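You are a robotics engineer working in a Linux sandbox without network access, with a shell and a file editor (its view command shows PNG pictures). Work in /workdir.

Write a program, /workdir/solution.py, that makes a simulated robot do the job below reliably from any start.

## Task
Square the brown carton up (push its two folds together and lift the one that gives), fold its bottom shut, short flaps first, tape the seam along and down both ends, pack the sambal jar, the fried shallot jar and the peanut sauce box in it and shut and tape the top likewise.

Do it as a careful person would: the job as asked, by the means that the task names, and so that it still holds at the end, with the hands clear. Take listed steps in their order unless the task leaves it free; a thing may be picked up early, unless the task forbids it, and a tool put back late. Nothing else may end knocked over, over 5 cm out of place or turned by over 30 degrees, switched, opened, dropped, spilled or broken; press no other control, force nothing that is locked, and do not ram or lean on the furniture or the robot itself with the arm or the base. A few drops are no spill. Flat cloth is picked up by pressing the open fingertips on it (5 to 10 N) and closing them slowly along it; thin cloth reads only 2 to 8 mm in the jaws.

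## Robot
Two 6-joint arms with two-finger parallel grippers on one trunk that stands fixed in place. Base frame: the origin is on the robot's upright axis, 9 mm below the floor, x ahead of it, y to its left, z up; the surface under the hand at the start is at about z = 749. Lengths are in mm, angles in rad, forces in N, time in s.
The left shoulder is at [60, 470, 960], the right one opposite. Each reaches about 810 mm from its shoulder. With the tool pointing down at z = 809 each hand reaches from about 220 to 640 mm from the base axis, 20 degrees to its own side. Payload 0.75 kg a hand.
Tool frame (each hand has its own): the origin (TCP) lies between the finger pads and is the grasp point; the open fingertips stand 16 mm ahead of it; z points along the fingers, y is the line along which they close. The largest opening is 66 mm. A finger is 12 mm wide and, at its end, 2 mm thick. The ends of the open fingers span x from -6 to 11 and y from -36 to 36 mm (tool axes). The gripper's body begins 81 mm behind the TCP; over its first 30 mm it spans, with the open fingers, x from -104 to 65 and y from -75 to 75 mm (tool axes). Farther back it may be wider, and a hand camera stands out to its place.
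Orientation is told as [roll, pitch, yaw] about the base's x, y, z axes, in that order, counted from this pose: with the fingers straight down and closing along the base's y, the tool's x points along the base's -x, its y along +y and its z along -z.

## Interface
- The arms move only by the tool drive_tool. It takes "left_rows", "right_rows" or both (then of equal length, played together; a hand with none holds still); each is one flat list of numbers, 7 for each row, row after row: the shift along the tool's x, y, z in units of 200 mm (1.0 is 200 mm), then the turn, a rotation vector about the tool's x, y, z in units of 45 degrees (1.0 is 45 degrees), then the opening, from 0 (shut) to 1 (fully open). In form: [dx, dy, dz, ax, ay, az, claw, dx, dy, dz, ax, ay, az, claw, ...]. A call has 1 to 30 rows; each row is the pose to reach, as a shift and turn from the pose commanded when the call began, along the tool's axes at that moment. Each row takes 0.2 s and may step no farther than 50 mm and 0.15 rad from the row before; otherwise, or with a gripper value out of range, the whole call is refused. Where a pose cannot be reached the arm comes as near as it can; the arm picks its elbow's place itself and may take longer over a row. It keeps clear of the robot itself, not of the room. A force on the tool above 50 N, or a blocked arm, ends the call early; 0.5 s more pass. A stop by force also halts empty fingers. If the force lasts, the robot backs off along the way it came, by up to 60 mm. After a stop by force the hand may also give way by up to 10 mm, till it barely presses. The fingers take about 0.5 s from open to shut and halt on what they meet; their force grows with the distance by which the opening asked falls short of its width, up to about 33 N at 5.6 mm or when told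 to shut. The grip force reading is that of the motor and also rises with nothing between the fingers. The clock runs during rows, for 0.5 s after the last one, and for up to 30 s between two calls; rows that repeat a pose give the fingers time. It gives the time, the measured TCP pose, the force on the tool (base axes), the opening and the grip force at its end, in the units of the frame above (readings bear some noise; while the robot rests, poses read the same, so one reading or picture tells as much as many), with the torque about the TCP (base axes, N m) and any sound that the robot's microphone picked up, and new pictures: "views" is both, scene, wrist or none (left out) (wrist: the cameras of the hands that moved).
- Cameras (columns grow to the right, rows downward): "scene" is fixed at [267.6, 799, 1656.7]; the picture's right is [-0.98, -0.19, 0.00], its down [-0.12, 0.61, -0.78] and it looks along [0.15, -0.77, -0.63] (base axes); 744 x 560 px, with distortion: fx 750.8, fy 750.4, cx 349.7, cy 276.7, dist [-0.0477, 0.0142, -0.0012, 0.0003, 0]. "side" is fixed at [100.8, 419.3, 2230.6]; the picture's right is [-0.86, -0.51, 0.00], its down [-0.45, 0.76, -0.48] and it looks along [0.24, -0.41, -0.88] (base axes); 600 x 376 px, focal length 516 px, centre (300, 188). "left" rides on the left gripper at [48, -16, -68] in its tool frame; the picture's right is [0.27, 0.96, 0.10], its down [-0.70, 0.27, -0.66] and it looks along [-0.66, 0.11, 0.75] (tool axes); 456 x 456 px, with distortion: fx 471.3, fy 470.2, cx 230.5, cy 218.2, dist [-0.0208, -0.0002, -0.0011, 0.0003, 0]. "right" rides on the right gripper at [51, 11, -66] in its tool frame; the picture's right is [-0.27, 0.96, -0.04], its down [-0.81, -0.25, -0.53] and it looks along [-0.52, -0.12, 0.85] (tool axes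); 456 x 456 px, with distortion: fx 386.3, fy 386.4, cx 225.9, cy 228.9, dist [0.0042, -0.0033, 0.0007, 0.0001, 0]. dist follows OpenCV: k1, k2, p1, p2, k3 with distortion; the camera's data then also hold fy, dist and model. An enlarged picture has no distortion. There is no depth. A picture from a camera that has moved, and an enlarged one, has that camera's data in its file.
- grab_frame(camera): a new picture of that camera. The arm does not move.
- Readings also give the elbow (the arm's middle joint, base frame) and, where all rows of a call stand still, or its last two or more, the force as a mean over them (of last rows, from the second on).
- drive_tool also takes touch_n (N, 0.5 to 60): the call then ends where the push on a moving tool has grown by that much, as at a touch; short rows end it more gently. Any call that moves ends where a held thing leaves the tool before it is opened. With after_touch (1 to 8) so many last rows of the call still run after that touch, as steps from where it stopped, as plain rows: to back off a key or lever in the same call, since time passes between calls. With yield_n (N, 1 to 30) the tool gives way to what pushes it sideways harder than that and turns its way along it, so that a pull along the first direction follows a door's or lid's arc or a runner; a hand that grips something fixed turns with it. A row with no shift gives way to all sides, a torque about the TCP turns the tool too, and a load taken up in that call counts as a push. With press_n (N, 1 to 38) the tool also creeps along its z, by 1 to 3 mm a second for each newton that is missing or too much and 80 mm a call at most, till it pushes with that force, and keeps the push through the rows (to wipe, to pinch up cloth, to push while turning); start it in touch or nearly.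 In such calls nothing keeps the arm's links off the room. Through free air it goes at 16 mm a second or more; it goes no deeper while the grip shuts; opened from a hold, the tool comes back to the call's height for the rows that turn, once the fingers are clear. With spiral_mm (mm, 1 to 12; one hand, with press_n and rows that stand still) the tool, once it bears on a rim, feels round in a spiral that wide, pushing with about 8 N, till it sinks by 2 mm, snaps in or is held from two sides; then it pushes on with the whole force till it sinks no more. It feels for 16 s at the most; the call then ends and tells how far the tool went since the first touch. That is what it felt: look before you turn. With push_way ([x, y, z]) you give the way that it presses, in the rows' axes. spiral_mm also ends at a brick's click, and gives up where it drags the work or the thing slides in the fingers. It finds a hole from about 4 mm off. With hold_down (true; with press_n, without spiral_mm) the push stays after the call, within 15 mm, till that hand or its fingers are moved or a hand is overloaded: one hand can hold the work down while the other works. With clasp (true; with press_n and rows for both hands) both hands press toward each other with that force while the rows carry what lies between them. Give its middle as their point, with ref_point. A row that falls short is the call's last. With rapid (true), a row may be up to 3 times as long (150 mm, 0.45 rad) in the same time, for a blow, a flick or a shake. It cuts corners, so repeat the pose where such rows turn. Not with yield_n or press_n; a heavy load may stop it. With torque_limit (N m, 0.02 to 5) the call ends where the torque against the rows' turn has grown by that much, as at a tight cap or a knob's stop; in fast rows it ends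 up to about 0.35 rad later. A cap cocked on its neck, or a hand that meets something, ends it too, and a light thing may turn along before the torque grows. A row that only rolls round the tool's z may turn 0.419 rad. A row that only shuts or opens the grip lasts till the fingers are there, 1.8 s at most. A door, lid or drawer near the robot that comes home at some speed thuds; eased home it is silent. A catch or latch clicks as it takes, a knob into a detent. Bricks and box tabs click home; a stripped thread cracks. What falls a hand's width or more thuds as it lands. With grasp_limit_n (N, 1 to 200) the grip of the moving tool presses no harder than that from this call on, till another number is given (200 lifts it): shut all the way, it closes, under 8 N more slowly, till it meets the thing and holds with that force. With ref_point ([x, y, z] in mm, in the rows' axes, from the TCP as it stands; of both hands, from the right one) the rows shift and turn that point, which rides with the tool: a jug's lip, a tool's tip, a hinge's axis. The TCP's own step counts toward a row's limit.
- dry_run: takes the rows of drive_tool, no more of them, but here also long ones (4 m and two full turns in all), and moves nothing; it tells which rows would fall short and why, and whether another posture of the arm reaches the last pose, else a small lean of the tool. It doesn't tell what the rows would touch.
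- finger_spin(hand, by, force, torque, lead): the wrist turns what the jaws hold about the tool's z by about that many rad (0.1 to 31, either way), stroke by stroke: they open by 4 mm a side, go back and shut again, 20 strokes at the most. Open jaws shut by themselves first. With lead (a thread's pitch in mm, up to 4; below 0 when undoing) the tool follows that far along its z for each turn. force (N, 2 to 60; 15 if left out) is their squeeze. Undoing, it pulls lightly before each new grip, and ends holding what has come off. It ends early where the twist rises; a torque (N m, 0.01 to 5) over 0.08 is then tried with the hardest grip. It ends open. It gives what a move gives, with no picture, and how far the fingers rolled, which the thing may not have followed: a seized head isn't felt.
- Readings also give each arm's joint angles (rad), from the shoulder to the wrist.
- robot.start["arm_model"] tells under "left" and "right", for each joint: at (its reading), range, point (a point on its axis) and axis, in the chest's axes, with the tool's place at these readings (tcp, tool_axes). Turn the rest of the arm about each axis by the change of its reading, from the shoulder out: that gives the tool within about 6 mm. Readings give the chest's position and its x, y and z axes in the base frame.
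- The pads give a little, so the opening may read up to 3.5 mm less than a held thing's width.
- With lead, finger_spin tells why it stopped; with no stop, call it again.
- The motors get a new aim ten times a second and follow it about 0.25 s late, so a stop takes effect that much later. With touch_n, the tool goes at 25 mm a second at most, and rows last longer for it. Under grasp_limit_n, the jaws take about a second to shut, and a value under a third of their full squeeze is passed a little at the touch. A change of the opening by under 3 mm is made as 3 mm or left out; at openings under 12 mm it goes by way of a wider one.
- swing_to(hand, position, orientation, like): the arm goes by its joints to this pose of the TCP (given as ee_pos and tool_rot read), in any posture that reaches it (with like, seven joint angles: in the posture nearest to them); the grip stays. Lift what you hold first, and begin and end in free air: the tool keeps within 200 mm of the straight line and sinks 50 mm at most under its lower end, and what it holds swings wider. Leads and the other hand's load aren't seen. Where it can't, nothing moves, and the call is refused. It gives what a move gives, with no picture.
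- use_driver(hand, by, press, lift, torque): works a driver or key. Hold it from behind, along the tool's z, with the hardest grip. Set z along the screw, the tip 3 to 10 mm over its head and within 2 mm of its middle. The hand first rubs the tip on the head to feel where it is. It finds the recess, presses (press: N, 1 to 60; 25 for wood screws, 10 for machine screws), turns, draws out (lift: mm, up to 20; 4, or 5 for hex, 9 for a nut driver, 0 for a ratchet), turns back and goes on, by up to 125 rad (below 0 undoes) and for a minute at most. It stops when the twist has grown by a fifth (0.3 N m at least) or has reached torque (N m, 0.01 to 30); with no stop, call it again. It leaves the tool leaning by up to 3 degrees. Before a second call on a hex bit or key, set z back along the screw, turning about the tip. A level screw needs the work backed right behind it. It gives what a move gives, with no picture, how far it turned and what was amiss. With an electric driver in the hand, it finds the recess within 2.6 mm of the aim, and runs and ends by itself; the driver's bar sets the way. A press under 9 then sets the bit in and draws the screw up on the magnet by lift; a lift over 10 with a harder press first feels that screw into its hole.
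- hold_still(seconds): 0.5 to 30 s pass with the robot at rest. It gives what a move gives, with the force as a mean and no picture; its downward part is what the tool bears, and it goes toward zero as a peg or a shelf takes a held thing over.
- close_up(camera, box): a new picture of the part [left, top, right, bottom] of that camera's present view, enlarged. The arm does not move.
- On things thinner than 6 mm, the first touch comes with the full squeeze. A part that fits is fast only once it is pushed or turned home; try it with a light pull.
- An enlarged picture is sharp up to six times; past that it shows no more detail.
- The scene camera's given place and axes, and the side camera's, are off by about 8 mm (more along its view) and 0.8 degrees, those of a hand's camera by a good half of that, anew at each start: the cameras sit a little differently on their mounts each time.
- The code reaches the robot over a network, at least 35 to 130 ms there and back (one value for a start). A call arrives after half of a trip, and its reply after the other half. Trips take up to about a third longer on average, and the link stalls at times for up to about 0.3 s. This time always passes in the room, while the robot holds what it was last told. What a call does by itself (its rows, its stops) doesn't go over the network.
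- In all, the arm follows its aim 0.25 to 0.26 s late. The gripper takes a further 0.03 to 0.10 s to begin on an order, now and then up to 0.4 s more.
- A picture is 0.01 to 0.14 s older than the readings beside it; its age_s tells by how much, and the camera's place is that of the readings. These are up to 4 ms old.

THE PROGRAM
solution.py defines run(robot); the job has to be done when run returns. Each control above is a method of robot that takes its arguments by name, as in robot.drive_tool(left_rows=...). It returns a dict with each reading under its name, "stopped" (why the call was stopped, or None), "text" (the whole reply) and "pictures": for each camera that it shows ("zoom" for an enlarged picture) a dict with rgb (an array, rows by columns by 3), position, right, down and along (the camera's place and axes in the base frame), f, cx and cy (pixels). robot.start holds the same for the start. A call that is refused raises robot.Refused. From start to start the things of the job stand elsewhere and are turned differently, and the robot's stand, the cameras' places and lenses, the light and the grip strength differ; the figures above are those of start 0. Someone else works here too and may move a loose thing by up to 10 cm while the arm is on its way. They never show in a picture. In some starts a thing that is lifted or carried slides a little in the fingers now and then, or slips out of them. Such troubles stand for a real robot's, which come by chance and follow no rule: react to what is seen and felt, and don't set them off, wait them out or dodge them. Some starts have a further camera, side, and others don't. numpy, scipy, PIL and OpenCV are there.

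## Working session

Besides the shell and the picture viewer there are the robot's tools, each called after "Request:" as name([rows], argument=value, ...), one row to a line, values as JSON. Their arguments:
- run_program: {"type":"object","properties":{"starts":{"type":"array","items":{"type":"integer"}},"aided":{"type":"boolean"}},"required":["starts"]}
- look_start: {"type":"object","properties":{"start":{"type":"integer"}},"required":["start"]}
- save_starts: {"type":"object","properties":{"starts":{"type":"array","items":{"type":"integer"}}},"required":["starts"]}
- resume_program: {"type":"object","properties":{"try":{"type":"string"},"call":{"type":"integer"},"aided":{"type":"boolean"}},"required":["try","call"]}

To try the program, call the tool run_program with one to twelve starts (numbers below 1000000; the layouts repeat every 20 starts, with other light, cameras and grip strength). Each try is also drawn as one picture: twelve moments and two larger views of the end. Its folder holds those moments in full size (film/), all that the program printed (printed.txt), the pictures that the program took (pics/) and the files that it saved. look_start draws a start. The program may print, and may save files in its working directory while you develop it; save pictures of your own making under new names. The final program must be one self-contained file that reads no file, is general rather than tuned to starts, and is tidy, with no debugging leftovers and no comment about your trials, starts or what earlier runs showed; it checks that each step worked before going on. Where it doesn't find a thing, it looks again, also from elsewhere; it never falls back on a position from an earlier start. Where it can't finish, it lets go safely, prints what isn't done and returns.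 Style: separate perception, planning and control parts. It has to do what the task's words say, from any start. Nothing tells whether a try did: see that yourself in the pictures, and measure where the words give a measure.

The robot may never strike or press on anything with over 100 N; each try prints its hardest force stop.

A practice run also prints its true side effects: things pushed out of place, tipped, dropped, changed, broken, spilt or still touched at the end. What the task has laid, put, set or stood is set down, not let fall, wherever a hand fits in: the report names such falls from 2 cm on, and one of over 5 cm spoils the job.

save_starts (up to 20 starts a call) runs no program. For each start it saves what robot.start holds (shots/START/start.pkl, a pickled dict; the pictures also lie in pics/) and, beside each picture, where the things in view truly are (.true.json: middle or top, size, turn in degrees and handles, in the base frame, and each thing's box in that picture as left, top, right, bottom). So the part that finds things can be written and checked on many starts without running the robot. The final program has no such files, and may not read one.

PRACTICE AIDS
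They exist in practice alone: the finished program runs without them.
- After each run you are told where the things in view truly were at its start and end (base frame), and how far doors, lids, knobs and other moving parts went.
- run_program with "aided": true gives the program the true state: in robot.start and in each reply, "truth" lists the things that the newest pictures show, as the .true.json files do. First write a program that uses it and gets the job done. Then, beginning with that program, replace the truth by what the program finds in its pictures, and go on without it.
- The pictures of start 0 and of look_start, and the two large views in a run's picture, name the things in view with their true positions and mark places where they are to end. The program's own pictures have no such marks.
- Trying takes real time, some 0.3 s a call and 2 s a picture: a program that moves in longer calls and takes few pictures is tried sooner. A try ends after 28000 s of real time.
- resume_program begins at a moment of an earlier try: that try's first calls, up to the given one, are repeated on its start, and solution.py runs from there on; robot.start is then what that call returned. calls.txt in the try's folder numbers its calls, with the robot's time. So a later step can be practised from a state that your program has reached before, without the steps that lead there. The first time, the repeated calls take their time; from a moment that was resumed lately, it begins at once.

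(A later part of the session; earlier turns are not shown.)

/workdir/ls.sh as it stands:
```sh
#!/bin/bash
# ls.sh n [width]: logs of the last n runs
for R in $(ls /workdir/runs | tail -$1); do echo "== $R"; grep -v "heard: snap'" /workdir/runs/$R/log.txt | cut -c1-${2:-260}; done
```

Request:
run_program(starts=[17,20,31,4,13,32,27,18,19,6], aided=true)

```text
start 17: the program ran to its end; ended at 1251 s after 660 calls; force stops 0; side effects: none; picture: runs/070_start17/film.png
truly, at the start (base frame, mm): brown carton middle [378.0, -187.0, 740.0], turned -95.0 degrees; sambal jar middle [343.0, 73.0, 775.0], turned -76.0 degrees; brown carton inside top [336.0, -183.0, 811.0], turned -95.0 degrees; fried shallot jar middle [319.0, -8.0, 775.0], turned -98.0 degrees; peanut sauce box middle [469.0, 96.0, 759.0], turned -124.0 degrees; brown carton back wall middle [365.0, -327.0, 748.0], turned to 178.0 degrees (shut 90.0, open 0.0); brown carton back bottom flap middle [282.0, -319.0, 748.0], turned to 0.0 degrees (shut 90.0, open 0.0); brown carton back top flap middle [449.0, -334.0, 748.0], turned to 0.0 degrees (shut 90.0, open 0.0); brown carton left bottom flap middle [301.0, -150.0, 746.0], turned to 0.0 degrees (shut 90.0, open 0.0); brown carton front bottom flap middle [295.0, -180.0, 740.0], turned to 0.0 degrees (shut 90.0, open 0.0); brown carton left wall middle [381.0, -157.0, 746.0], turned to 2.0 degrees (shut 90.0, open 0.0); brown carton front top flap middle [462.0, -195.0, 740.0], turned to 0.0 degrees (shut 90.0, open 0.0); brown carton left top flap middle [461.0, -165.0, 746.0], turned to 0.0 degrees (shut 90.0, open 0.0); red tape gun middle [386.0, -606.0, 767.0], turned 5.0 degrees
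truly, at the end (base frame, mm): brown carton middle [497.0, 21.0, 788.0], turned -88.0 degrees; sambal jar middle [409.0, -51.0, 782.0], turned -169.0 degrees; brown carton inside top [425.0, 19.0, 746.0], turned -88.0 degrees; fried shallot jar middle [405.0, 86.0, 782.0], turned 55.0 degrees; peanut sauce box middle [412.0, 19.0, 762.0], turned -178.0 degrees; brown carton left top flap middle [422.0, 121.0, 868.0], turned to -0.3 degrees (shut 90.0, open 0.0); brown carton back top flap middle [322.0, 16.0, 854.0], turned to -60.5 degrees (shut 90.0, open 0.0); brown carton left wall middle [422.0, 121.0, 788.0], turned to 89.8 degrees (shut 90.0, open 0.0); brown carton front top flap middle [497.0, 21.0, 872.0], turned to -0.4 degrees (shut 90.0, open 0.0); red tape gun middle [386.0, -606.0, 767.0], turned 5.0 degrees; brown carton back wall middle [353.0, 17.0, 788.0], turned to 90.2 degrees (shut 90.0, open 0.0); brown carton left bottom flap middle [423.0, 85.0, 743.0], turned to 89.8 degrees (shut 90.0, open 0.0); brown carton right top flap middle [428.0, -83.0, 868.0], turned to -0.0 degrees (shut 90.0, open 0.0); brown carton back bottom flap middle [389.0, 18.0, 740.0], turned to 90.1 degrees (shut 90.0, open 0.0); brown carton front bottom flap middle [461.0, 20.0, 740.0], turned to 90.1 degrees (shut 90.0, open 0.0); brown carton right wall middle [428.0, -83.0, 788.0], turned to 89.8 degrees (shut 90.0, open 0.0)
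truly, parts that move: brown carton back wall turns from 90 (shut) to 0 (open) degrees: 178 at the start, 45 to 178 on the way, 90.2 at the end; brown carton back bottom flap turns from 90 (shut) to 0 (open) degrees: 0 at the start, 0 to 90.3 on the way, 90.1 at the end; brown carton back top flap turns from 90 (shut) to 0 (open) degrees: 0 at the start, -102.4 to 3.1 on the way, -60.5 at the end; brown carton left bottom flap turns from 90 (shut) to 0 (open) degrees: 0 at the start, 0 to 99.4 on the way, 89.8 at the end; brown carton front bottom flap turns from 90 (shut) to 0 (open) degrees: 0 at the start, 0 to 90.4 on the way, 90.1 at the end; brown carton left wall turns from 90 (shut) to 0 (open) degrees: 2 at the start, 2 to 135 on the way, 89.8 at the end; brown carton front top flap turns from 90 (shut) to 0 (open) degrees: 0 at the start, -1.5 to 4.2 on the way, -0.4 at the end; brown carton left top flap turns from 90 (shut) to 0 (open) degrees: 0 at the start, -0.3 to 0 on the way, -0.3 at the end

start 20: the program ran to its end; ended at 1556 s after 851 calls; force stops 0; side effects: none; picture: runs/070_start20/film.png
truly, at the start (base frame, mm): brown carton middle [470.0, -225.0, 750.0], turned -113.0 degrees; sambal jar middle [459.0, 84.0, 785.0], turned -77.0 degrees; brown carton inside top [431.0, -209.0, 822.0], turned -113.0 degrees; fried shallot jar middle [437.0, -5.0, 785.0], turned -99.0 degrees; peanut sauce box middle [567.0, 11.0, 768.0], turned -53.0 degrees; brown carton back bottom flap middle [338.0, -321.0, 759.0], turned to 0.0 degrees (shut 90.0, open 0.0); brown carton back wall middle [415.0, -354.0, 759.0], turned to 178.0 degrees (shut 90.0, open 0.0); brown carton front bottom flap middle [393.0, -193.0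, 750.0], turned to 0.0 degrees (shut 90.0, open 0.0); brown carton left bottom flap middle [408.0, -166.0, 757.0], turned to 0.0 degrees (shut 90.0, open 0.0); brown carton right bottom flap middle [330.0, -351.0, 753.0], turned to -0.0 degrees (shut 90.0, open 0.0); brown carton left wall middle [482.0, -198.0, 757.0], turned to 2.0 degrees (shut 90.0, open 0.0); brown carton right wall middle [403.0, -382.0, 753.0], turned to 2.0 degrees (shut 90.0, open 0.0); brown carton back top flap middle [492.0, -387.0, 759.0], turned to 0.0 degrees (shut 90.0, open 0.0); brown carton front top flap middle [547.0, -258.0, 750.0], turned to 0.0 degrees (shut 90.0, open 0.0); brown carton left top flap middle [555.0, -229.0, 757.0], turned to 0.0 degrees (shut 90.0, open 0.0); brown carton right top flap middle [477.0, -413.0, 753.0], turned to -0.0 degrees (shut 90.0, open 0.0)
truly, at the end (base frame, mm): brown carton middle [484.0, 17.0, 798.0], turned -88.0 degrees; sambal jar middle [398.0, -57.0, 792.0], turned -121.0 degrees; brown carton inside top [413.0, 14.0, 756.0], turned -88.0 degrees; fried shallot jar middle [393.0, 85.0, 792.0], turned 40.0 degrees; peanut sauce box middle [401.0, 14.0, 771.0], turned -177.0 degrees; red tape gun middle [494.0, -620.0, 778.0], turned 52.0 degrees
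truly, parts that move: brown carton back bottom flap turns from 90 (shut) to 0 (open) degrees: 0 at the start, 0 to 90.3 on the way, 90 at the end; brown carton back wall turns from 90 (shut) to 0 (open) degrees: 178 at the start, 45 to 178 on the way, 90.1 at the end; brown carton front bottom flap turns from 90 (shut) to 0 (open) degrees: 0 at the start, 0 to 90.3 on the way, 90 at the end; brown carton left bottom flap turns from 90 (shut) to 0 (open) degrees: 0 at the start, 0 to 98.9 on the way, 89.7 at the end; brown carton right bottom flap turns from 90 (shut) to 0 (open) degrees: -0 at the start, -0 to 99.4 on the way, 89.7 at the end; brown carton left wall turns from 90 (shut) to 0 (open) degrees: 2 at the start, 2 to 135 on the way, 89.9 at the end; brown carton right wall turns from 90 (shut) to 0 (open) degrees: 2 at the start, 2 to 135 on the way, 89.9 at the end; brown carton back top flap turns from 90 (shut) to 0 (open) degrees: 0 at the start, -104 to 90.3 on the way, 90.2 at the end

start 31: the program ran to its end; ended at 1082 s after 562 calls; force stops 0; side effects: none; picture: runs/070_start31/film.png
truly, at the start (base frame, mm): brown carton middle [401.0, -71.0, 749.0], turned -68.0 degrees; sambal jar middle [391.0, 219.0, 785.0], turned -80.0 degrees; brown carton inside top [362.0, -87.0, 821.0], turned -68.0 degrees; fried shallot jar middle [372.0, 146.0, 785.0], turned -81.0 degrees; peanut sauce box middle [507.0, 186.0, 768.0], turned 49.0 degrees; brown carton left bottom flap middle [316.0, -73.0, 756.0], turned to 0.0 degrees (shut 90.0, open 0.0); brown carton front bottom flap middle [324.0, -102.0, 749.0], turned to 0.0 degrees (shut 90.0, open 0.0); brown carton left wall middle [390.0, -43.0, 756.0], turned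 to 2.0 degrees (shut 90.0, open 0.0); brown carton back bottom flap middle [376.0, -232.0, 758.0], turned to 0.0 degrees (shut 90.0, open 0.0); brown carton left top flap middle [464.0, -13.0, 756.0], turned to 0.0 degrees (shut 90.0, open 0.0); brown carton back wall middle [453.0, -201.0, 758.0], turned to 178.0 degrees (shut 90.0, open 0.0); brown carton front top flap middle [479.0, -40.0, 749.0], turned to 0.0 degrees (shut 90.0, open 0.0); brown carton back top flap middle [531.0, -170.0, 758.0], turned to 0.0 degrees (shut 90.0, open 0.0)
truly, at the end (base frame, mm): brown carton middle [600.0, -236.0, 867.0], turned 21.0 degrees; sambal jar middle [497.0, 383.0, 785.0], turned -23.0 degrees; brown carton inside top [575.0, -169.0, 909.0], turned 21.0 degrees; fried shallot jar middle [317.0, 298.0, 785.0], turned -63.0 degrees; peanut sauce box middle [536.0, 264.0, 768.0], turned 0.0 degrees; red tape gun middle [529.0, -504.0, 777.0], turned -2.0 degrees; brown carton left bottom flap middle [513.0, -192.0, 911.0], turned to 89.9 degrees (shut 90.0, open 0.0); brown carton front bottom flap middle [588.0, -203.0, 915.0], turned to 90.2 degrees (shut 90.0, open 0.0); brown carton left wall middle [479.0, -205.0, 867.0], turned to 89.9 degrees (shut 90.0, open 0.0); brown carton back bottom flap middle [562.0, -135.0, 915.0], turned to 90.3 degrees (shut 90.0, open 0.0); brown carton right bottom flap middle [637.0, -146.0, 911.0], turned to 89.9 degrees (shut 90.0, open 0.0); brown carton left top flap middle [479.0, -205.0, 787.0], turned to -0.0 degrees (shut 90.0, open 0.0); brown carton front top flap middle [600.0, -236.0, 783.0], turned to 0.5 degrees (shut 90.0, open 0.0)
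truly, parts that move: brown carton left bottom flap turns from 90 (shut) to 0 (open) degrees: 0 at the start, 0 to 99 on the way, 89.9 at the end; brown carton front bottom flap turns from 90 (shut) to 0 (open) degrees: 0 at the start, 0 to 90.3 on the way, 90.2 at the end; brown carton left wall turns from 90 (shut) to 0 (open) degrees: 2 at the start, 2 to 135 on the way, 89.9 at the end; brown carton back bottom flap turns from 90 (shut) to 0 (open) degrees: 0 at the start, 0 to 90.3 on the way, 90.3 at the end; brown carton left top flap turns from 90 (shut) to 0 (open) degrees: 0 at the start, 0 to 0 on the way, -0 at the end; brown carton back wall turns from 90 (shut) to 0 (open) degrees: 178 at the start, 45 to 178 on the way, 90.1 at the end; brown carton front top flap turns from 90 (shut) to 0 (open) degrees: 0 at the start, -1.3 to 2.5 on the way, 0.5 at the end; brown carton back top flap turns from 90 (shut) to 0 (open) degrees: 0 at the start, -3.8 to 2.1 on the way, -1.4 at the end

start 4: the program ran to its end; ended at 752 s after 371 calls; force stops 0; side effects: none; picture: runs/070_start4/film.png
truly, at the start (base frame, mm): brown carton middle [438.0, -217.0, 751.0], turned -86.0 degrees; sambal jar middle [454.0, 25.0, 786.0], turned -90.0 degrees; brown carton inside top [396.0, -219.0, 823.0], turned -86.0 degrees; fried shallot jar middle [457.0, 158.0, 786.0], turned -119.0 degrees; peanut sauce box middle [579.0, 29.0, 769.0], turned 149.0 degrees; brown carton back wall middle [447.0, -356.0, 760.0], turned to 178.0 degrees (shut 90.0, open 0.0); brown carton back bottom flap middle [363.0, -361.0, 760.0], turned to 0.0 degrees (shut 90.0, open 0.0); brown carton back top flap middle [531.0, -351.0, 760.0], turned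 to 0.0 degrees (shut 90.0, open 0.0); brown carton front bottom flap middle [355.0, -222.0, 751.0], turned to 0.0 degrees (shut 90.0, open 0.0); brown carton left wall middle [437.0, -187.0, 757.0], turned to 2.0 degrees (shut 90.0, open 0.0); brown carton left bottom flap middle [357.0, -191.0, 757.0], turned to 0.0 degrees (shut 90.0, open 0.0); brown carton front top flap middle [522.0, -211.0, 751.0], turned to 0.0 degrees (shut 90.0, open 0.0); brown carton left top flap middle [516.0, -182.0, 757.0], turned to 0.0 degrees (shut 90.0, open 0.0); red tape gun middle [456.0, -635.0, 778.0], turned -25.0 degrees; carton leaflet middle [786.0, -236.0, 882.0], turned -117.0 degrees
truly, at the end (base frame, mm): brown carton middle [552.0, -198.0, 751.0], turned -44.0 degrees; sambal jar middle [565.0, 254.0, 786.0], turned -65.0 degrees; brown carton inside top [523.0, -229.0, 823.0], turned -44.0 degrees; fried shallot jar middle [532.0, 338.0, 786.0], turned -96.0 degrees; peanut sauce box middle [423.0, 302.0, 769.0], turned 174.0 degrees; brown carton back wall middle [552.0, -198.0, 895.0], turned to 90.1 degrees (shut 90.0, open 0.0); brown carton back bottom flap middle [519.0, -233.0, 859.0], turned to 90.3 degrees (shut 90.0, open 0.0); brown carton back top flap middle [610.0, -138.0, 895.0], turned to -0.9 degrees (shut 90.0, open 0.0); brown carton left bottom flap middle [473.0, -185.0, 823.0], turned to 89.9 degrees (shut 90.0, open 0.0); brown carton left wall middle [478.0, -128.0, 823.0], turned to 89.9 degrees (shut 90.0, open 0.0); brown carton left top flap middle [533.0, -70.0, 823.0], turned to 0.0 degrees (shut 90.0, open 0.0); brown carton front bottom flap middle [519.0, -233.0, 787.0], turned to 90.2 degrees (shut 90.0, open 0.0); brown carton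 right wall middle [625.0, -269.0, 823.0], turned to 89.9 degrees (shut 90.0, open 0.0); brown carton right top flap middle [680.0, -210.0, 823.0], turned to 1.2 degrees (shut 90.0, open 0.0)
truly, parts that move: brown carton back wall turns from 90 (shut) to 0 (open) degrees: 178 at the start, 45 to 178 on the way, 90.1 at the end; brown carton back bottom flap turns from 90 (shut) to 0 (open) degrees: 0 at the start, 0 to 90.3 on the way, 90.3 at the end; brown carton back top flap turns from 90 (shut) to 0 (open) degrees: 0 at the start, -5.3 to 1.6 on the way, -0.9 at the end; brown carton front bottom flap turns from 90 (shut) to 0 (open) degrees: 0 at the start, 0 to 90.3 on the way, 90.2 at the end; brown carton left wall turns from 90 (shut) to 0 (open) degrees: 2 at the start, 2 to 135 on the way, 89.9 at the end; brown carton left bottom flap turns from 90 (shut) to 0 (open) degrees: 0 at the start, 0 to 99 on the way, 89.9 at the end; brown carton front top flap turns from 90 (shut) to 0 (open) degrees: 0 at the start, -0.8 to 7.4 on the way, 1.2 at the end; brown carton left top flap turns from 90 (shut) to 0 (open) degrees: 0 at the start, 0 to 0 on the way, 0 at the end

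start 13: the program ran to its end; ended at 1593 s after 856 calls; force stops 0; side effects: none; picture: runs/070_start13/film.png
truly, at the start (base frame, mm): brown carton middle [448.0, -126.0, 748.0], turned -114.0 degrees; sambal jar middle [492.0, 226.0, 784.0], turned -111.0 degrees; brown carton inside top [409.0, -108.0, 819.0], turned -114.0 degrees; fried shallot jar middle [443.0, 150.0, 784.0], turned -112.0 degrees; peanut sauce box middle [613.0, 175.0, 767.0], turned -124.0 degrees; brown carton back wall middle [390.0, -253.0, 756.0], turned to 178.0 degrees (shut 90.0, open 0.0); brown carton front bottom flap middle [371.0, -91.0, 748.0], turned to 0.0 degrees (shut 90.0, open 0.0); brown carton back bottom flap middle [313.0, -218.0, 756.0], turned to 0.0 degrees (shut 90.0, open 0.0); brown carton left bottom flap middle [387.0, -65.0, 754.0], turned to 0.0 degrees (shut 90.0, open 0.0); brown carton left wall middle [460.0, -98.0, 754.0], turned to 2.0 degrees (shut 90.0, open 0.0); brown carton front top flap middle [524.0, -160.0, 748.0], turned to 0.0 degrees (shut 90.0, open 0.0); brown carton back top flap middle [466.0, -288.0, 756.0], turned to 0.0 degrees (shut 90.0, open 0.0); brown carton left top flap middle [533.0, -131.0, 754.0], turned to 0.0 degrees (shut 90.0, open 0.0); red tape gun middle [440.0, -474.0, 775.0], turned 24.0 degrees
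truly, at the end (base frame, mm): brown carton middle [498.0, 14.0, 796.0], turned -88.0 degrees; sambal jar middle [412.0, -56.0, 791.0], turned -168.0 degrees; brown carton inside top [426.0, 11.0, 754.0], turned -88.0 degrees; fried shallot jar middle [408.0, 72.0, 791.0], turned 24.0 degrees; peanut sauce box middle [413.0, 10.0, 771.0], turned -177.0 degrees; red tape gun middle [441.0, -477.0, 775.0], turned 24.0 degrees
truly, parts that move: brown carton back wall turns from 90 (shut) to 0 (open) degrees: 178 at the start, 45 to 178 on the way, 90.1 at the end; brown carton front bottom flap turns from 90 (shut) to 0 (open) degrees: 0 at the start, 0 to 90.3 on the way, 90 at the end; brown carton back bottom flap turns from 90 (shut) to 0 (open) degrees: 0 at the start, 0 to 90.3 on the way, 90 at the end; brown carton left bottom flap turns from 90 (shut) to 0 (open) degrees: 0 at the start, 0 to 99.3 on the way, 89.7 at the end; brown carton left wall turns from 90 (shut) to 0 (open) degrees: 2 at the start, 2 to 135 on the way, 89.9 at the end; brown carton front top flap turns from 90 (shut) to 0 (open) degrees: 0 at the start, -0.8 to 90.3 on the way, 90.3 at the end; brown carton back top flap turns from 90 (shut) to 0 (open) degrees: 0 at the start, -103.5 to 90.3 on the way, 90.3 at the end; brown carton left top flap turns from 90 (shut) to 0 (open) degrees: 0 at the start, -0.4 to 97.7 on the way, 89.9 at the end

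start 32: the program ran to its end; ended at 1361 s after 665 calls; force stops 0; side effects: none; picture: runs/070_start32/film.png
truly, at the start (base frame, mm): brown carton middle [336.0, -326.0, 740.0], turned -97.0 degrees; sambal jar middle [313.0, -93.0, 774.0], turned -83.0 degrees; brown carton inside top [294.0, -321.0, 812.0], turned -97.0 degrees; fried shallot jar middle [337.0, 57.0, 774.0], turned -127.0 degrees; peanut sauce box middle [454.0, -33.0, 759.0], turned -122.0 degrees; brown carton left wall middle [339.0, -296.0, 746.0], turned to 2.0 degrees (shut 90.0, open 0.0); brown carton left bottom flap middle [260.0, -287.0, 746.0], turned to 0.0 degrees (shut 90.0, open 0.0); brown carton front bottom flap middle [253.0, -316.0, 740.0], turned to 0.0 degrees (shut 90.0, open 0.0); brown carton left top flap middle [419.0, -305.0, 746.0], turned to 0.0 degrees (shut 90.0, open 0.0); brown carton back wall middle [320.0, -465.0, 749.0], turned to 178.0 degrees (shut 90.0, open 0.0); brown carton front top flap middle [419.0, -336.0, 740.0], turned to 0.0 degrees (shut 90.0, open 0.0); brown carton back bottom flap middle [237.0, -455.0, 749.0], turned to 0.0 degrees (shut 90.0, open 0.0); brown carton back top flap middle [403.0, -475.0, 749.0], turned to 0.0 degrees (shut 90.0, open 0.0)
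truly, at the end (base frame, mm): brown carton middle [478.0, -29.0, 788.0], turned -64.0 degrees; sambal jar middle [427.0, -129.0, 782.0], turned -111.0 degrees; brown carton inside top [413.0, -60.0, 746.0], turned -64.0 degrees; fried shallot jar middle [367.0, -4.0, 782.0], turned 45.0 degrees; peanut sauce box middle [402.0, -65.0, 762.0], turned -154.0 degrees; red tape gun middle [316.0, -750.0, 767.0], turned 30.0 degrees
truly, parts that move: brown carton left wall turns from 90 (shut) to 0 (open) degrees: 2 at the start, 2 to 135 on the way, 89.9 at the end; brown carton left bottom flap turns from 90 (shut) to 0 (open) degrees: 0 at the start, 0 to 98.8 on the way, 89.7 at the end; brown carton front bottom flap turns from 90 (shut) to 0 (open) degrees: 0 at the start, 0 to 90.3 on the way, 90 at the end; brown carton left top flap turns from 90 (shut) to 0 (open) degrees: 0 at the start, 0 to 99 on the way, 90 at the end; brown carton back wall turns from 90 (shut) to 0 (open) degrees: 178 at the start, 45 to 178 on the way, 90.1 at the end; brown carton front top flap turns from 90 (shut) to 0 (open) degrees: 0 at the start, -0.9 to 90.3 on the way, 90.3 at the end; brown carton back bottom flap turns from 90 (shut) to 0 (open) degrees: 0 at the start, 0 to 90.3 on the way, 90 at the end; brown carton back top flap turns from 90 (shut) to 0 (open) degrees: 0 at the start, -103.9 to 90.4 on the way, 90.3 at the end

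start 27: the program ran to its end; ended at 814 s after 445 calls; force stops 0; side effects: none; picture: runs/070_start27/film.png
truly, at the start (base frame, mm): brown carton middle [512.0, -233.0, 744.0], turned -97.0 degrees; sambal jar middle [480.0, 160.0, 777.0], turned -151.0 degrees; brown carton inside top [470.0, -228.0, 816.0], turned -97.0 degrees; fried shallot jar middle [423.0, 6.0, 777.0], turned -118.0 degrees; peanut sauce box middle [560.0, 37.0, 762.0], turned 111.0 degrees; brown carton front bottom flap middle [429.0, -222.0, 744.0], turned to 0.0 degrees (shut 90.0, open 0.0); brown carton left bottom flap middle [437.0, -193.0, 751.0], turned to 0.0 degrees (shut 90.0, open 0.0); brown carton back bottom flap middle [411.0, -361.0, 753.0], turned to 0.0 degrees (shut 90.0, open 0.0); brown carton left wall middle [516.0, -203.0, 751.0], turned to 2.0 degrees (shut 90.0, open 0.0); brown carton back wall middle [495.0, -372.0, 753.0], turned to 178.0 degrees (shut 90.0, open 0.0); brown carton left top flap middle [595.0, -213.0, 751.0], turned to 0.0 degrees (shut 90.0, open 0.0); brown carton front top flap middle [595.0, -244.0, 744.0], turned to 0.0 degrees (shut 90.0, open 0.0); brown carton back top flap middle [578.0, -382.0, 753.0], turned to 0.0 degrees (shut 90.0, open 0.0); red tape gun middle [500.0, -546.0, 771.0], turned -10.0 degrees
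truly, at the end (base frame, mm): brown carton middle [358.0, -101.0, 861.0], turned -57.0 degrees; sambal jar middle [592.0, 213.0, 777.0], turned -141.0 degrees; brown carton inside top [418.0, -62.0, 904.0], turned -57.0 degrees; fried shallot jar middle [557.0, 310.0, 777.0], turned -84.0 degrees; peanut sauce box middle [446.0, 283.0, 762.0], turned 175.0 degrees; red tape gun middle [510.0, -550.0, 771.0], turned -10.0 degrees; brown carton left bottom flap middle [382.0, -6.0, 906.0], turned to 89.9 degrees (shut 90.0, open 0.0); brown carton back bottom flap middle [449.0, -42.0, 909.0], turned to 90.3 degrees (shut 90.0, open 0.0); brown carton left wall middle [363.0, 24.0, 861.0], turned to 89.8 degrees (shut 90.0, open 0.0); brown carton back wall middle [479.0, -23.0, 861.0], turned to 90.2 degrees (shut 90.0, open 0.0); brown carton front bottom flap middle [388.0, -81.0, 909.0], turned to 90.3 degrees (shut 90.0, open 0.0)
truly, parts that move: brown carton front bottom flap turns from 90 (shut) to 0 (open) degrees: 0 at the start, 0 to 90.4 on the way, 90.3 at the end; brown carton left bottom flap turns from 90 (shut) to 0 (open) degrees: 0 at the start, 0 to 98.9 on the way, 89.9 at the end; brown carton back bottom flap turns from 90 (shut) to 0 (open) degrees: 0 at the start, 0 to 90.3 on the way, 90.3 at the end; brown carton left wall turns from 90 (shut) to 0 (open) degrees: 2 at the start, 2 to 135 on the way, 89.8 at the end; brown carton back wall turns from 90 (shut) to 0 (open) degrees: 178 at the start, 45 to 178 on the way, 90.2 at the end; brown carton left top flap turns from 90 (shut) to 0 (open) degrees: 0 at the start, 0 to 0 on the way, -0 at the end; brown carton front top flap turns from 90 (shut) to 0 (open) degrees: 0 at the start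, -1.5 to 4.1 on the way, 0.3 at the end; brown carton back top flap turns from 90 (shut) to 0 (open) degrees: 0 at the start, -3.9 to 1.8 on the way, 0.3 at the end

start 18: the program ran to its end; ended at 1525 s after 791 calls; force stops 0; side effects: none; picture: runs/070_start18/film.png
truly, at the start (base frame, mm): brown carton middle [474.0, -151.0, 741.0], turned -123.0 degrees; sambal jar middle [422.0, 71.0, 779.0], turned -94.0 degrees; brown carton inside top [439.0, -128.0, 813.0], turned -123.0 degrees; fried shallot jar middle [420.0, 194.0, 779.0], turned -123.0 degrees; peanut sauce box middle [507.0, 73.0, 761.0], turned -176.0 degrees; brown carton left bottom flap middle [423.0, -82.0, 748.0], turned to 0.0 degrees (shut 90.0, open 0.0); brown carton back bottom flap middle [327.0, -222.0, 750.0], turned to 0.0 degrees (shut 90.0, open 0.0); brown carton right bottom flap middle [313.0, -249.0, 744.0], turned to -0.0 degrees (shut 90.0, open 0.0); brown carton front bottom flap middle [404.0, -105.0, 741.0], turned to 0.0 degrees (shut 90.0, open 0.0); brown carton back wall middle [397.0, -268.0, 750.0], turned to 178.0 degrees (shut 90.0, open 0.0); brown carton left wall middle [490.0, -126.0, 748.0], turned to 2.0 degrees (shut 90.0, open 0.0); brown carton back top flap middle [467.0, -314.0, 750.0], turned to 0.0 degrees (shut 90.0, open 0.0); brown carton front top flap middle [544.0, -197.0, 741.0], turned to 0.0 degrees (shut 90.0, open 0.0); brown carton left top flap middle [557.0, -170.0, 748.0], turned to 0.0 degrees (shut 90.0, open 0.0)
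truly, at the end (base frame, mm): brown carton middle [490.0, 14.0, 790.0], turned -88.0 degrees; sambal jar middle [402.0, -57.0, 786.0], turned -135.0 degrees; brown carton inside top [418.0, 11.0, 747.0], turned -88.0 degrees; fried shallot jar middle [399.0, 72.0, 786.0], turned 7.0 degrees; peanut sauce box middle [406.0, 9.0, 765.0], turned 2.0 degrees; red tape gun middle [366.0, -490.0, 769.0], turned 22.0 degrees
truly, parts that move: brown carton left bottom flap turns from 90 (shut) to 0 (open) degrees: 0 at the start, 0 to 99.1 on the way, 89.7 at the end; brown carton back bottom flap turns from 90 (shut) to 0 (open) degrees: 0 at the start, 0 to 90.3 on the way, 90 at the end; brown carton right bottom flap turns from 90 (shut) to 0 (open) degrees: -0 at the start, -0 to 98.9 on the way, 89.7 at the end; brown carton front bottom flap turns from 90 (shut) to 0 (open) degrees: 0 at the start, 0 to 90.3 on the way, 90 at the end; brown carton back wall turns from 90 (shut) to 0 (open) degrees: 178 at the start, 45 to 178 on the way, 90.2 at the end; brown carton left wall turns from 90 (shut) to 0 (open) degrees: 2 at the start, 2 to 135 on the way, 89.8 at the end; brown carton back top flap turns from 90 (shut) to 0 (open) degrees: 0 at the start, -105.8 to 90.4 on the way, 90.2 at the end; brown carton front top flap turns from 90 (shut) to 0 (open) degrees: 0 at the start, -0.8 to 90.3 on the way, 90.2 at the end

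start 19: the program ran to its end; ended at 1427 s after 738 calls; force stops 0; side effects: none; picture: runs/070_start19/film.png
truly, at the start (base frame, mm): sambal jar middle [417.0, 41.0, 788.0], turned -106.0 degrees; brown carton inside top [407.0, -98.0, 822.0], turned -111.0 degrees; fried shallot jar middle [451.0, 157.0, 788.0], turned -108.0 degrees; peanut sauce box middle [528.0, 61.0, 768.0], turned 139.0 degrees; brown carton left bottom flap middle [383.0, -56.0, 756.0], turned to 0.0 degrees (shut 90.0, open 0.0); brown carton front bottom flap middle [368.0, -83.0, 750.0], turned to 0.0 degrees (shut 90.0, open 0.0); brown carton left wall middle [457.0, -85.0, 756.0], turned to 2.0 degrees (shut 90.0, open 0.0); brown carton back bottom flap middle [318.0, -214.0, 759.0], turned to 0.0 degrees (shut 90.0, open 0.0); brown carton right bottom flap middle [311.0, -243.0, 752.0], turned to -0.0 degrees (shut 90.0, open 0.0); brown carton left top flap middle [532.0, -114.0, 756.0], turned to 0.0 degrees (shut 90.0, open 0.0); brown carton back wall middle [396.0, -244.0, 759.0], turned to 178.0 degrees (shut 90.0, open 0.0); brown carton front top flap middle [525.0, -143.0, 750.0], turned to 0.0 degrees (shut 90.0, open 0.0); brown carton right wall middle [386.0, -272.0, 752.0], turned to 2.0 degrees (shut 90.0, open 0.0); brown carton back top flap middle [475.0, -274.0, 759.0], turned to 0.0 degrees (shut 90.0, open 0.0); brown carton right top flap middle [460.0, -301.0, 752.0], turned to -0.0 degrees (shut 90.0, open 0.0)
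truly, at the end (base frame, mm): brown carton middle [490.0, 16.0, 798.0], turned -88.0 degrees; sambal jar middle [403.0, -56.0, 795.0], turned -144.0 degrees; brown carton inside top [418.0, 13.0, 756.0], turned -88.0 degrees; fried shallot jar middle [400.0, 79.0, 795.0], turned 23.0 degrees; peanut sauce box middle [404.0, 13.0, 771.0], turned 2.0 degrees; red tape gun middle [428.0, -533.0, 777.0], turned -54.0 degrees
truly, parts that move: brown carton left bottom flap turns from 90 (shut) to 0 (open) degrees: 0 at the start, 0 to 99.1 on the way, 89.7 at the end; brown carton front bottom flap turns from 90 (shut) to 0 (open) degrees: 0 at the start, 0 to 90.3 on the way, 90 at the end; brown carton left wall turns from 90 (shut) to 0 (open) degrees: 2 at the start, 2 to 135 on the way, 89.9 at the end; brown carton back bottom flap turns from 90 (shut) to 0 (open) degrees: 0 at the start, 0 to 90.3 on the way, 90 at the end; brown carton right bottom flap turns from 90 (shut) to 0 (open) degrees: -0 at the start, -0 to 99.1 on the way, 89.7 at the end; brown carton left top flap turns from 90 (shut) to 0 (open) degrees: 0 at the start, 0 to 95.8 on the way, 89.9 at the end; brown carton back wall turns from 90 (shut) to 0 (open) degrees: 178 at the start, 45 to 178 on the way, 90.1 at the end; brown carton front top flap turns from 90 (shut) to 0 (open) degrees: 0 at the start, -1 to 90.3 on the way, 90.3 at the end

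start 6: the program ran to its end; ended at 1592 s after 848 calls; force stops 0; side effects: none; picture: runs/070_start6/film.png
truly, at the start (base frame, mm): brown carton middle [421.0, -303.0, 733.0], turned -120.0 degrees; sambal jar middle [389.0, 61.0, 768.0], turned -95.0 degrees; brown carton inside top [384.0, -282.0, 805.0], turned -120.0 degrees; fried shallot jar middle [373.0, -49.0, 768.0], turned -75.0 degrees; peanut sauce box middle [512.0, -50.0, 751.0], turned 99.0 degrees; brown carton back wall middle [350.0, -424.0, 742.0], turned to 178.0 degrees (shut 90.0, open 0.0); brown carton back top flap middle [423.0, -466.0, 742.0], turned to 0.0 degrees (shut 90.0, open 0.0); brown carton back bottom flap middle [278.0, -382.0, 742.0], turned to 0.0 degrees (shut 90.0, open 0.0); brown carton left wall middle [436.0, -277.0, 739.0], turned to 2.0 degrees (shut 90.0, open 0.0); brown carton front top flap middle [493.0, -345.0, 733.0], turned to 0.0 degrees (shut 90.0, open 0.0); brown carton front bottom flap middle [348.0, -261.0, 733.0], turned to 0.0 degrees (shut 90.0, open 0.0); brown carton left top flap middle [505.0, -317.0, 739.0], turned to 0.0 degrees (shut 90.0, open 0.0); brown carton left bottom flap middle [366.0, -237.0, 739.0], turned to 0.0 degrees (shut 90.0, open 0.0); carton leaflet middle [737.0, -420.0, 864.0], turned -116.0 degrees; red tape gun middle [345.0, -708.0, 760.0], turned -47.0 degrees
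truly, at the end (base frame, mm): brown carton middle [477.0, -37.0, 781.0], turned -63.0 degrees; sambal jar middle [430.0, -138.0, 775.0], turned -106.0 degrees; brown carton inside top [413.0, -70.0, 739.0], turned -63.0 degrees; fried shallot jar middle [370.0, -18.0, 775.0], turned 100.0 degrees; peanut sauce box middle [401.0, -76.0, 754.0], turned 27.0 degrees; red tape gun middle [351.0, -712.0, 760.0], turned -49.0 degrees
truly, parts that move: brown carton back wall turns from 90 (shut) to 0 (open) degrees: 178 at the start, 45 to 178 on the way, 90.2 at the end; brown carton back top flap turns from 90 (shut) to 0 (open) degrees: 0 at the start, -103.2 to 90.4 on the way, 90.3 at the end; brown carton back bottom flap turns from 90 (shut) to 0 (open) degrees: 0 at the start, 0 to 90.3 on the way, 90 at the end; brown carton left wall turns from 90 (shut) to 0 (open) degrees: 2 at the start, 2 to 135 on the way, 89.8 at the end; brown carton front top flap turns from 90 (shut) to 0 (open) degrees: 0 at the start, -1.2 to 90.3 on the way, 90.3 at the end; brown carton front bottom flap turns from 90 (shut) to 0 (open) degrees: 0 at the start, 0 to 90.4 on the way, 90 at the end; brown carton left top flap turns from 90 (shut) to 0 (open) degrees: 0 at the start, -0.9 to 98.9 on the way, 89.9 at the end; brown carton left bottom flap turns from 90 (shut) to 0 (open) degrees: 0 at the start, 0 to 99.2 on the way, 89.7 at the end
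```

```bash
cd /workdir; ./ls.sh 10 220
```

```text
== 070_start13
calibrated 18 18 (-8,3,-1)
0-59 survey 147s   
59-120 set_goods_aside 142s   
120-190 square_up 161s C(435,-49,819) y-88 t90 s-2 f(0,0,0,0)  
190-214 turn_bottom_up 62s C(428,15,865) y-88 t0 s1 f(0,0,0,0)  
214-268 fold 155s C(423,17,865) y-89 t0 s2 f(88,52,88,52)  
268-383 tape 300s C(419,-61,865) y-64 t0 s0 f(90,90,90,90)  rips 16 snaps 1
383-410 turn_upright 79s C(428,14,796) y-88 t0 s0 f(0,1,0,0)  
410-441 open_up 80s C(428,14,796) y-88 t0 s0 f(0,0,0,-61)  
441-536 pack 220s C(428,13,796) y-88 t0 s0 f(0,0,0,-61) samb(414,-54,791)t0 shal(411,74,791)t0 sauc(415,12,771)t0 tape(443,-539,775)t0 
536-595 fold 193s C(427,12,796) y-89 t0 s0 f(87,50,87,48)  
  !! 686 ['heard: rip, snap, rip']
  !! 687 ['heard: snap, rip']
  !! 688 ['heard: snap, rip, snap']
  @714 [('require', 28)] C(420,-59,796) y-64 t0 s0 f(90,90,90,90)
Trying to tape its top: the tape has a gap
  !! 787 ['heard: snap, rip']
  !! 788 ['heard: snap, rip, snap']
595-810 tape 604s C(421,-61,796) y-65 t0 s0 f(90,90,90,90)  rips 18 snaps 3
810-854 put_gun_back 85s   
854-856 stand_clear 4s   
== 070_start17
calibrated 18 18 (-5,-4,0)
0-61 survey 164s   
61-122 set_goods_aside 136s   
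122-176 square_up 131s C(428,-42,811) y-84 t90 s-2 f(0,0,0,0)  
176-200 turn_bottom_up 60s C(422,24,857) y-88 t0 s4 f(0,0,0,0)  
  @253 [('fold_flaps', 2511), ('lay_flat', 2491), ('require', 28)] C(408,5,857) y-87 t0 s-0 f(96,42,90,90)
Trying to fold its bottom shut: a long flap does not go down
200-358 fold 413s C(423,21,857) y-86 t0 s0 f(87,52,87,52)  
358-463 tape 293s C(416,-56,857) y-63 t0 s0 f(90,90,90,90)  rips 16 snaps 1
463-490 turn_upright 86s C(425,20,788) y-88 t0 s0 f(0,1,0,0)  
490-521 open_up 76s C(424,20,788) y-88 t0 s0 f(0,0,0,-60)  
521-606 pack 199s C(425,19,788) y-88 t0 s0 f(0,0,0,-60) samb(409,-51,782)t0 shal(405,86,782)t0 sauc(412,19,762)t0 tape(386,-606,767)t0 
  @606 [('fold_flaps', 2497), ('begin_at_carton', 2298), ('begin', 2292)] C(425,19,788) y-88 t0 s0 f(0,0,0,-60)
Trying to fold its top shut: the left hand cannot reach its work
  @619 [('fold_flaps', 2497), ('begin_at_carton', 2298), ('begin', 2292)] C(425,19,788) y-88 t0 s0 f(0,0,0,-60)
Trying to fold its top shut: the left hand cannot reach its work
  @632 [('fold_flaps', 2497), ('begin_at_carton', 2298), ('begin', 2292)] C(425,19,788) y-88 t0 s0 f(0,0,0,-60)
Trying to fold its top shut: the left hand cannot reach its work
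  @645 [('fold_flaps', 2497), ('begin_at_carton', 2298), ('begin', 2292)] C(425,19,788) y-88 t0 s0 f(0,0,0,-60)
Trying to fold its top shut: the left hand cannot reach its work
606-658 fold its top shut FAILED Trouble('4 tries to fold its top shut failed') [('require', 28)] C(425,19,788) y-88 t0 s0 f(0,0,0,-60)
== 070_start18
calibrated 18 18 (1,4,0)
0-60 survey 160s   
60-124 set_goods_aside 139s   
124-192 square_up 156s C(431,-47,813) y-92 t90 s-2 f(0,0,0,0)  
192-219 turn_bottom_up 65s C(418,20,859) y-87 t0 s5 f(0,0,0,0)  
219-297 fold 212s C(418,4,859) y-91 t0 s0 f(87,52,87,52)  
297-415 tape 319s C(409,-65,859) y-64 t0 s0 f(90,90,90,90)  rips 17 snaps 1
415-442 turn_upright 78s C(421,13,789) y-88 t0 s0 f(0,1,0,0)  
442-470 open_up 75s C(418,11,789) y-89 t0 s0 f(0,0,0,-63)  
470-571 pack 222s C(418,11,789) y-89 t0 s0 f(0,0,0,-63) samb(402,-56,786)t0 shal(401,72,786)t0 sauc(406,9,765)t0 tape(405,-549,769)t0 
571-629 fold 187s C(416,10,789) y-89 t0 s0 f(87,50,87,47)  
629-745 tape 319s C(411,-60,789) y-64 t0 s0 f(90,90,90,90)  rips 16 snaps 1
745-789 put_gun_back 85s   
789-791 stand_clear 5s   
== 070_start19
calibrated 18 18 (0,0,1)
0-61 survey 161s   
61-125 set_goods_aside 129s   
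125-172 square_up 127s C(432,-43,822) y-90 t90 s-2 f(0,0,0,0)  
172-198 turn_bottom_up 60s C(420,16,867) y-89 t0 s0 f(0,0,0,0)  
198-250 fold 145s C(421,16,867) y-90 t0 s1 f(88,52,88,52)  
250-358 tape 290s C(412,-59,867) y-64 t0 s0 f(90,90,90,90)  rips 16 snaps 1
358-382 turn_upright 72s C(421,17,798) y-88 t0 s0 f(0,1,0,0)  
382-413 open_up 75s C(421,16,798) y-88 t0 s0 f(0,0,0,-61)  
  @417 [('carry', 2326), ('check_good', 2248), ('_confirm', 2244)] C(421,16,798) y-88 t0 s0 f(0,0,0,-61)
Trying to pack the jars and the box: the peanut sauce box is not where it was
413-521 pack 232s C(421,16,798) y-88 t0 s0 f(0,0,0,-61) samb(406,-53,795)t0 shal(403,82,795)t0 sauc(407,15,771)t0 tape(481,-595,777)t0 
521-577 fold 180s C(419,15,798) y-89 t0 s0 f(87,50,87,48)  
  !! 662 ['heard: rip, snap, rip']
  !! 663 ['heard: snap, rip']
577-689 tape 309s C(412,-57,798) y-64 t0 s0 f(90,90,90,90)  rips 18 snaps 3
689-736 put_gun_back 84s   
736-738 stand_clear 5s   
== 070_start20
calibrated 18 18 (5,1,1)
0-60 survey 149s   
  @85 [('carry', 2326), ('check_good', 2248), ('_confirm', 2244)] C(470,-225,822) y-113 t90 s88 f(0,0,0,0)
Trying to set the goods aside: the fried shallot jar is not where it was
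60-146 set_goods_aside 163s   
146-199 square_up 128s C(418,-47,822) y-84 t90 s-2 f(0,0,0,0)  
199-226 turn_bottom_up 61s C(411,24,868) y-87 t0 s8 f(0,0,0,0)  
226-301 fold 200s C(407,12,868) y-88 t0 s0 f(87,52,87,52)  
  !! 342 ['stopped in row 9 (right hand): the held thing left the tool; the commanded pose is now the measured one']
  @342 [('tape_seam', 2590), ('move', 540), ('play', 523)] C(405,-59,868) y-64 t0 s0 f(87,51,87,51)
Trying to tape its bottom: stopped in row 9 (right hand): the held thing left the tool; the commanded pose is now the measured one
301-446 tape 342s C(404,-60,868) y-62 t0 s0 f(90,90,90,90)  rips 16 snaps 1
446-474 turn_upright 76s C(414,15,798) y-88 t0 s0 f(0,1,0,0)  
474-506 open_up 77s C(410,13,798) y-89 t0 s0 f(0,0,0,-62)  
  !! 515 ['stopped in row 5 (left hand): the held thing left the tool; the commanded pose is now the measured one']
  @515 [('carry', 2332), ('move', 540), ('play', 523)] C(410,14,798) y-89 t0 s0 f(0,0,0,-62)
Trying to pack the jars and the box: stopped in row 5 (left hand): the held thing left the tool; the commanded pose is now the measured one
  @597 [('carry', 2326), ('check_good', 2248), ('_confirm', 2244)] C(410,13,798) y-89 t0 s0 f(0,0,0,-62)
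Trying to pack the jars and the box: the fried shallot jar is not where it was
506-642 pack 284s C(410,12,798) y-89 t0 s0 f(0,0,0,-62) samb(393,-59,792)t0 shal(392,83,792)t0 sauc(398,13,771)t0 tape(466,-607,778)t0 
642-697 fold 180s C(400,9,798) y-89 t0 s0 f(87,50,87,48)  
697-805 tape 297s C(406,-58,798) y-64 t0 s0 f(90,90,90,90)  rips 16 snaps 1
805-849 put_gun_back 82s   
849-851 stand_clear 5s   
== 070_start27
calibrated 18 18 (6,2,1)
0-61 survey 158s   
61-116 set_goods_aside 127s   
116-171 square_up 134s C(421,-47,816) y-86 t90 s-2 f(0,0,0,0)  
171-195 turn_bottom_up 60s C(417,16,861) y-89 t0 s2 f(0,0,0,0)  
195-253 fold 153s C(414,19,861) y-91 t0 s3 f(89,53,89,53)  
253-370 tape 299s C(418,-62,861) y-57 t0 s0 f(90,90,90,90)  rips 15 snaps 1
  @370 [('clasp_carton', 2435), ('begin', 2292), ('require', 28)] C(418,-62,861) y-57 t0 s0 f(90,90,90,90)
Trying to stand it upright: the left hand cannot reach its work
  @389 [('clasp_carton', 2435), ('begin', 2292), ('require', 28)] C(418,-62,861) y-57 t0 s0 f(90,90,90,90)
Trying to stand it upright: the left hand cannot reach its work
  @407 [('clasp_carton', 2435), ('begin', 2292), ('require', 28)] C(418,-62,861) y-57 t0 s0 f(90,90,90,90)
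Trying to stand it upright: the left hand cannot reach its work
  @425 [('clasp_carton', 2435), ('begin', 2292), ('require', 28)] C(418,-62,861) y-57 t0 s0 f(90,90,90,90)
Trying to stand it upright: the left hand cannot reach its work
370-443 stand it upright FAILED Trouble('4 tries to stand it upright failed') [('require', 28)] C(418,-62,861) y-57 t0 s0 f(90,90,90,90)
== 070_start31
calibrated 18 18 (0,1,-1)
0-59 survey 173s   
59-119 set_goods_aside 142s   
119-175 square_up 136s C(420,-48,821) y-86 t90 s-2 f(0,0,0,0)  
175-200 turn_bottom_up 64s C(422,26,867) y-87 t0 s10 f(0,0,0,0)  
  @254 [('fold_flaps', 2511), ('lay_flat', 2491), ('require', 28)] C(409,5,867) y-90 t0 s-0 f(96,42,90,90)
Trying to fold its bottom shut: a long flap does not go down
200-356 fold 423s C(423,11,867) y-87 t0 s0 f(87,52,87,52)  
  !! 431 ['heard: rip, rip']
  @462 [('tape_seam', 2594), ('run_tape', 2677), ('lay', 2652)] C(574,-169,867) y21 t0 s0 f(90,90,90,90)
Trying to tape its bottom: the tape does not take
  @488 [('bring_carton', 2780), ('shift_carton', 2455), ('clasp_carton', 2435)] C(574,-169,867) y21 t0 s0 f(90,90,90,90)
Trying to tape its bottom: the left hand cannot reach its work
  @513 [('bring_carton', 2780), ('shift_carton', 2455), ('clasp_carton', 2435)] C(574,-169,867) y21 t0 s0 f(90,90,90,90)
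Trying to tape its bottom: the left hand cannot reach its work
  @538 [('bring_carton', 2780), ('shift_carton', 2455), ('clasp_carton', 2435)] C(574,-169,867) y21 t0 s0 f(90,90,90,90)
Trying to tape its bottom: the left hand cannot reach its work
356-560 tape its bottom FAILED Trouble('4 tries to tape its bottom failed') [('require', 28)] C(574,-169,867) y21 t0 s0 f(90,90,90,90)
== 070_start32
calibrated 18 18 (-1,2,0)
0-61 survey 160s   
61-112 set_goods_aside 117s   
112-159 square_up 126s C(429,-49,812) y-93 t90 s-2 f(0,0,0,0)  
159-184 turn_bottom_up 63s C(422,20,857) y-88 t0 s6 f(0,0,0,0)  
184-261 fold 207s C(421,8,857) y-88 t0 s0 f(87,52,87,52)  
261-365 tape 297s C(413,-61,857) y-64 t0 s0 f(90,90,90,90)  rips 16 snaps 1
365-390 turn_upright 85s C(423,0,788) y-89 t0 s0 f(0,1,0,1)  
390-421 open_up 80s C(422,-1,788) y-89 t0 s0 f(0,0,0,-61)  
421-506 pack 203s C(422,-1,788) y-89 t0 s0 f(0,0,0,-61) samb(407,-70,782)t0 shal(403,69,782)t0 sauc(410,-1,762)t0 tape(312,-753,767)t0 
506-560 fold 176s C(420,-2,788) y-89 t0 s0 f(87,50,87,48)  
  !! 641 ['heard: snap, rip, snap, rip']
560-663 tape 304s C(413,-60,788) y-64 t0 s0 f(90,90,90,90)  rips 18 snaps 3
663-663 put_gun_back 0s   
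663-665 stand_clear 8s   
== 070_start4
calibrated 18 18 (0,-3,0)
0-59 survey 159s   
59-119 set_goods_aside 132s   
119-168 square_up 125s C(420,-41,823) y-84 t90 s-2 f(0,0,0,0)  
168-191 turn_bottom_up 57s C(418,18,868) y-87 t0 s1 f(0,0,0,0)  
191-245 fold 150s C(418,17,868) y-89 t0 s1 f(87,52,87,52)  
  @348 [('tape_seam', 2594), ('run_tape', 2677), ('lay', 2652)] C(552,-198,823) y-44 t90 s0 f(90,90,90,90)
Trying to tape its bottom: the tape does not take
245-369 tape its bottom FAILED Trouble('the carton is not to be seen') [('review', 2233), ('find_carton', 2230)] C(552,-198,823) y-44 t90 s0 f(90,90,90,90)
== 070_start6
calibrated 18 18 (3,4,1)
0-59 survey 146s   
  @106 [('carry', 2331), ('require', 28)] C(421,-303,805) y-120 t90 s88 f(0,0,0,0)
Trying to set the goods aside: the fingers missed the peanut sauce box
  @139 [('carry', 2331), ('require', 28)] C(421,-303,805) y-120 t90 s88 f(0,0,0,0)
Trying to set the goods aside: the fingers missed the peanut sauce box
59-190 set_goods_aside 255s   
190-242 square_up 123s C(421,-51,805) y-85 t90 s-2 f(0,0,0,0)  
242-267 turn_bottom_up 59s C(420,14,850) y-89 t0 s1 f(0,0,0,0)  
267-319 fold 149s C(417,15,850) y-89 t0 s3 f(89,53,89,53)  
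319-433 tape 302s C(410,-64,850) y-62 t0 s0 f(90,90,90,90)  rips 16 snaps 1
433-457 turn_upright 73s C(420,13,781) y-89 t0 s0 f(0,0,0,0)  
457-485 open_up 70s C(417,11,781) y-90 t0 s0 f(0,0,0,-61)  
485-578 pack 204s C(417,10,781) y-90 t0 s0 f(0,0,-1,-61) samb(402,-59,775)t0 shal(402,76,775)t0 sauc(403,10,754)t0 tape(345,-707,760)t0 
578-634 fold 172s C(409,5,781) y-88 t0 s0 f(87,51,87,47)  
  !! 718 ['heard: rip, snap, rip']
  @746 [('require', 28)] C(409,-64,781) y-64 t0 s0 f(90,90,90,90)
Trying to tape its top: the tape has a gap
634-846 tape 599s C(413,-69,781) y-63 t0 s0 f(90,90,90,90)  rips 16 snaps 1
846-846 put_gun_back 0s   
846-848 stand_clear 9s   
```

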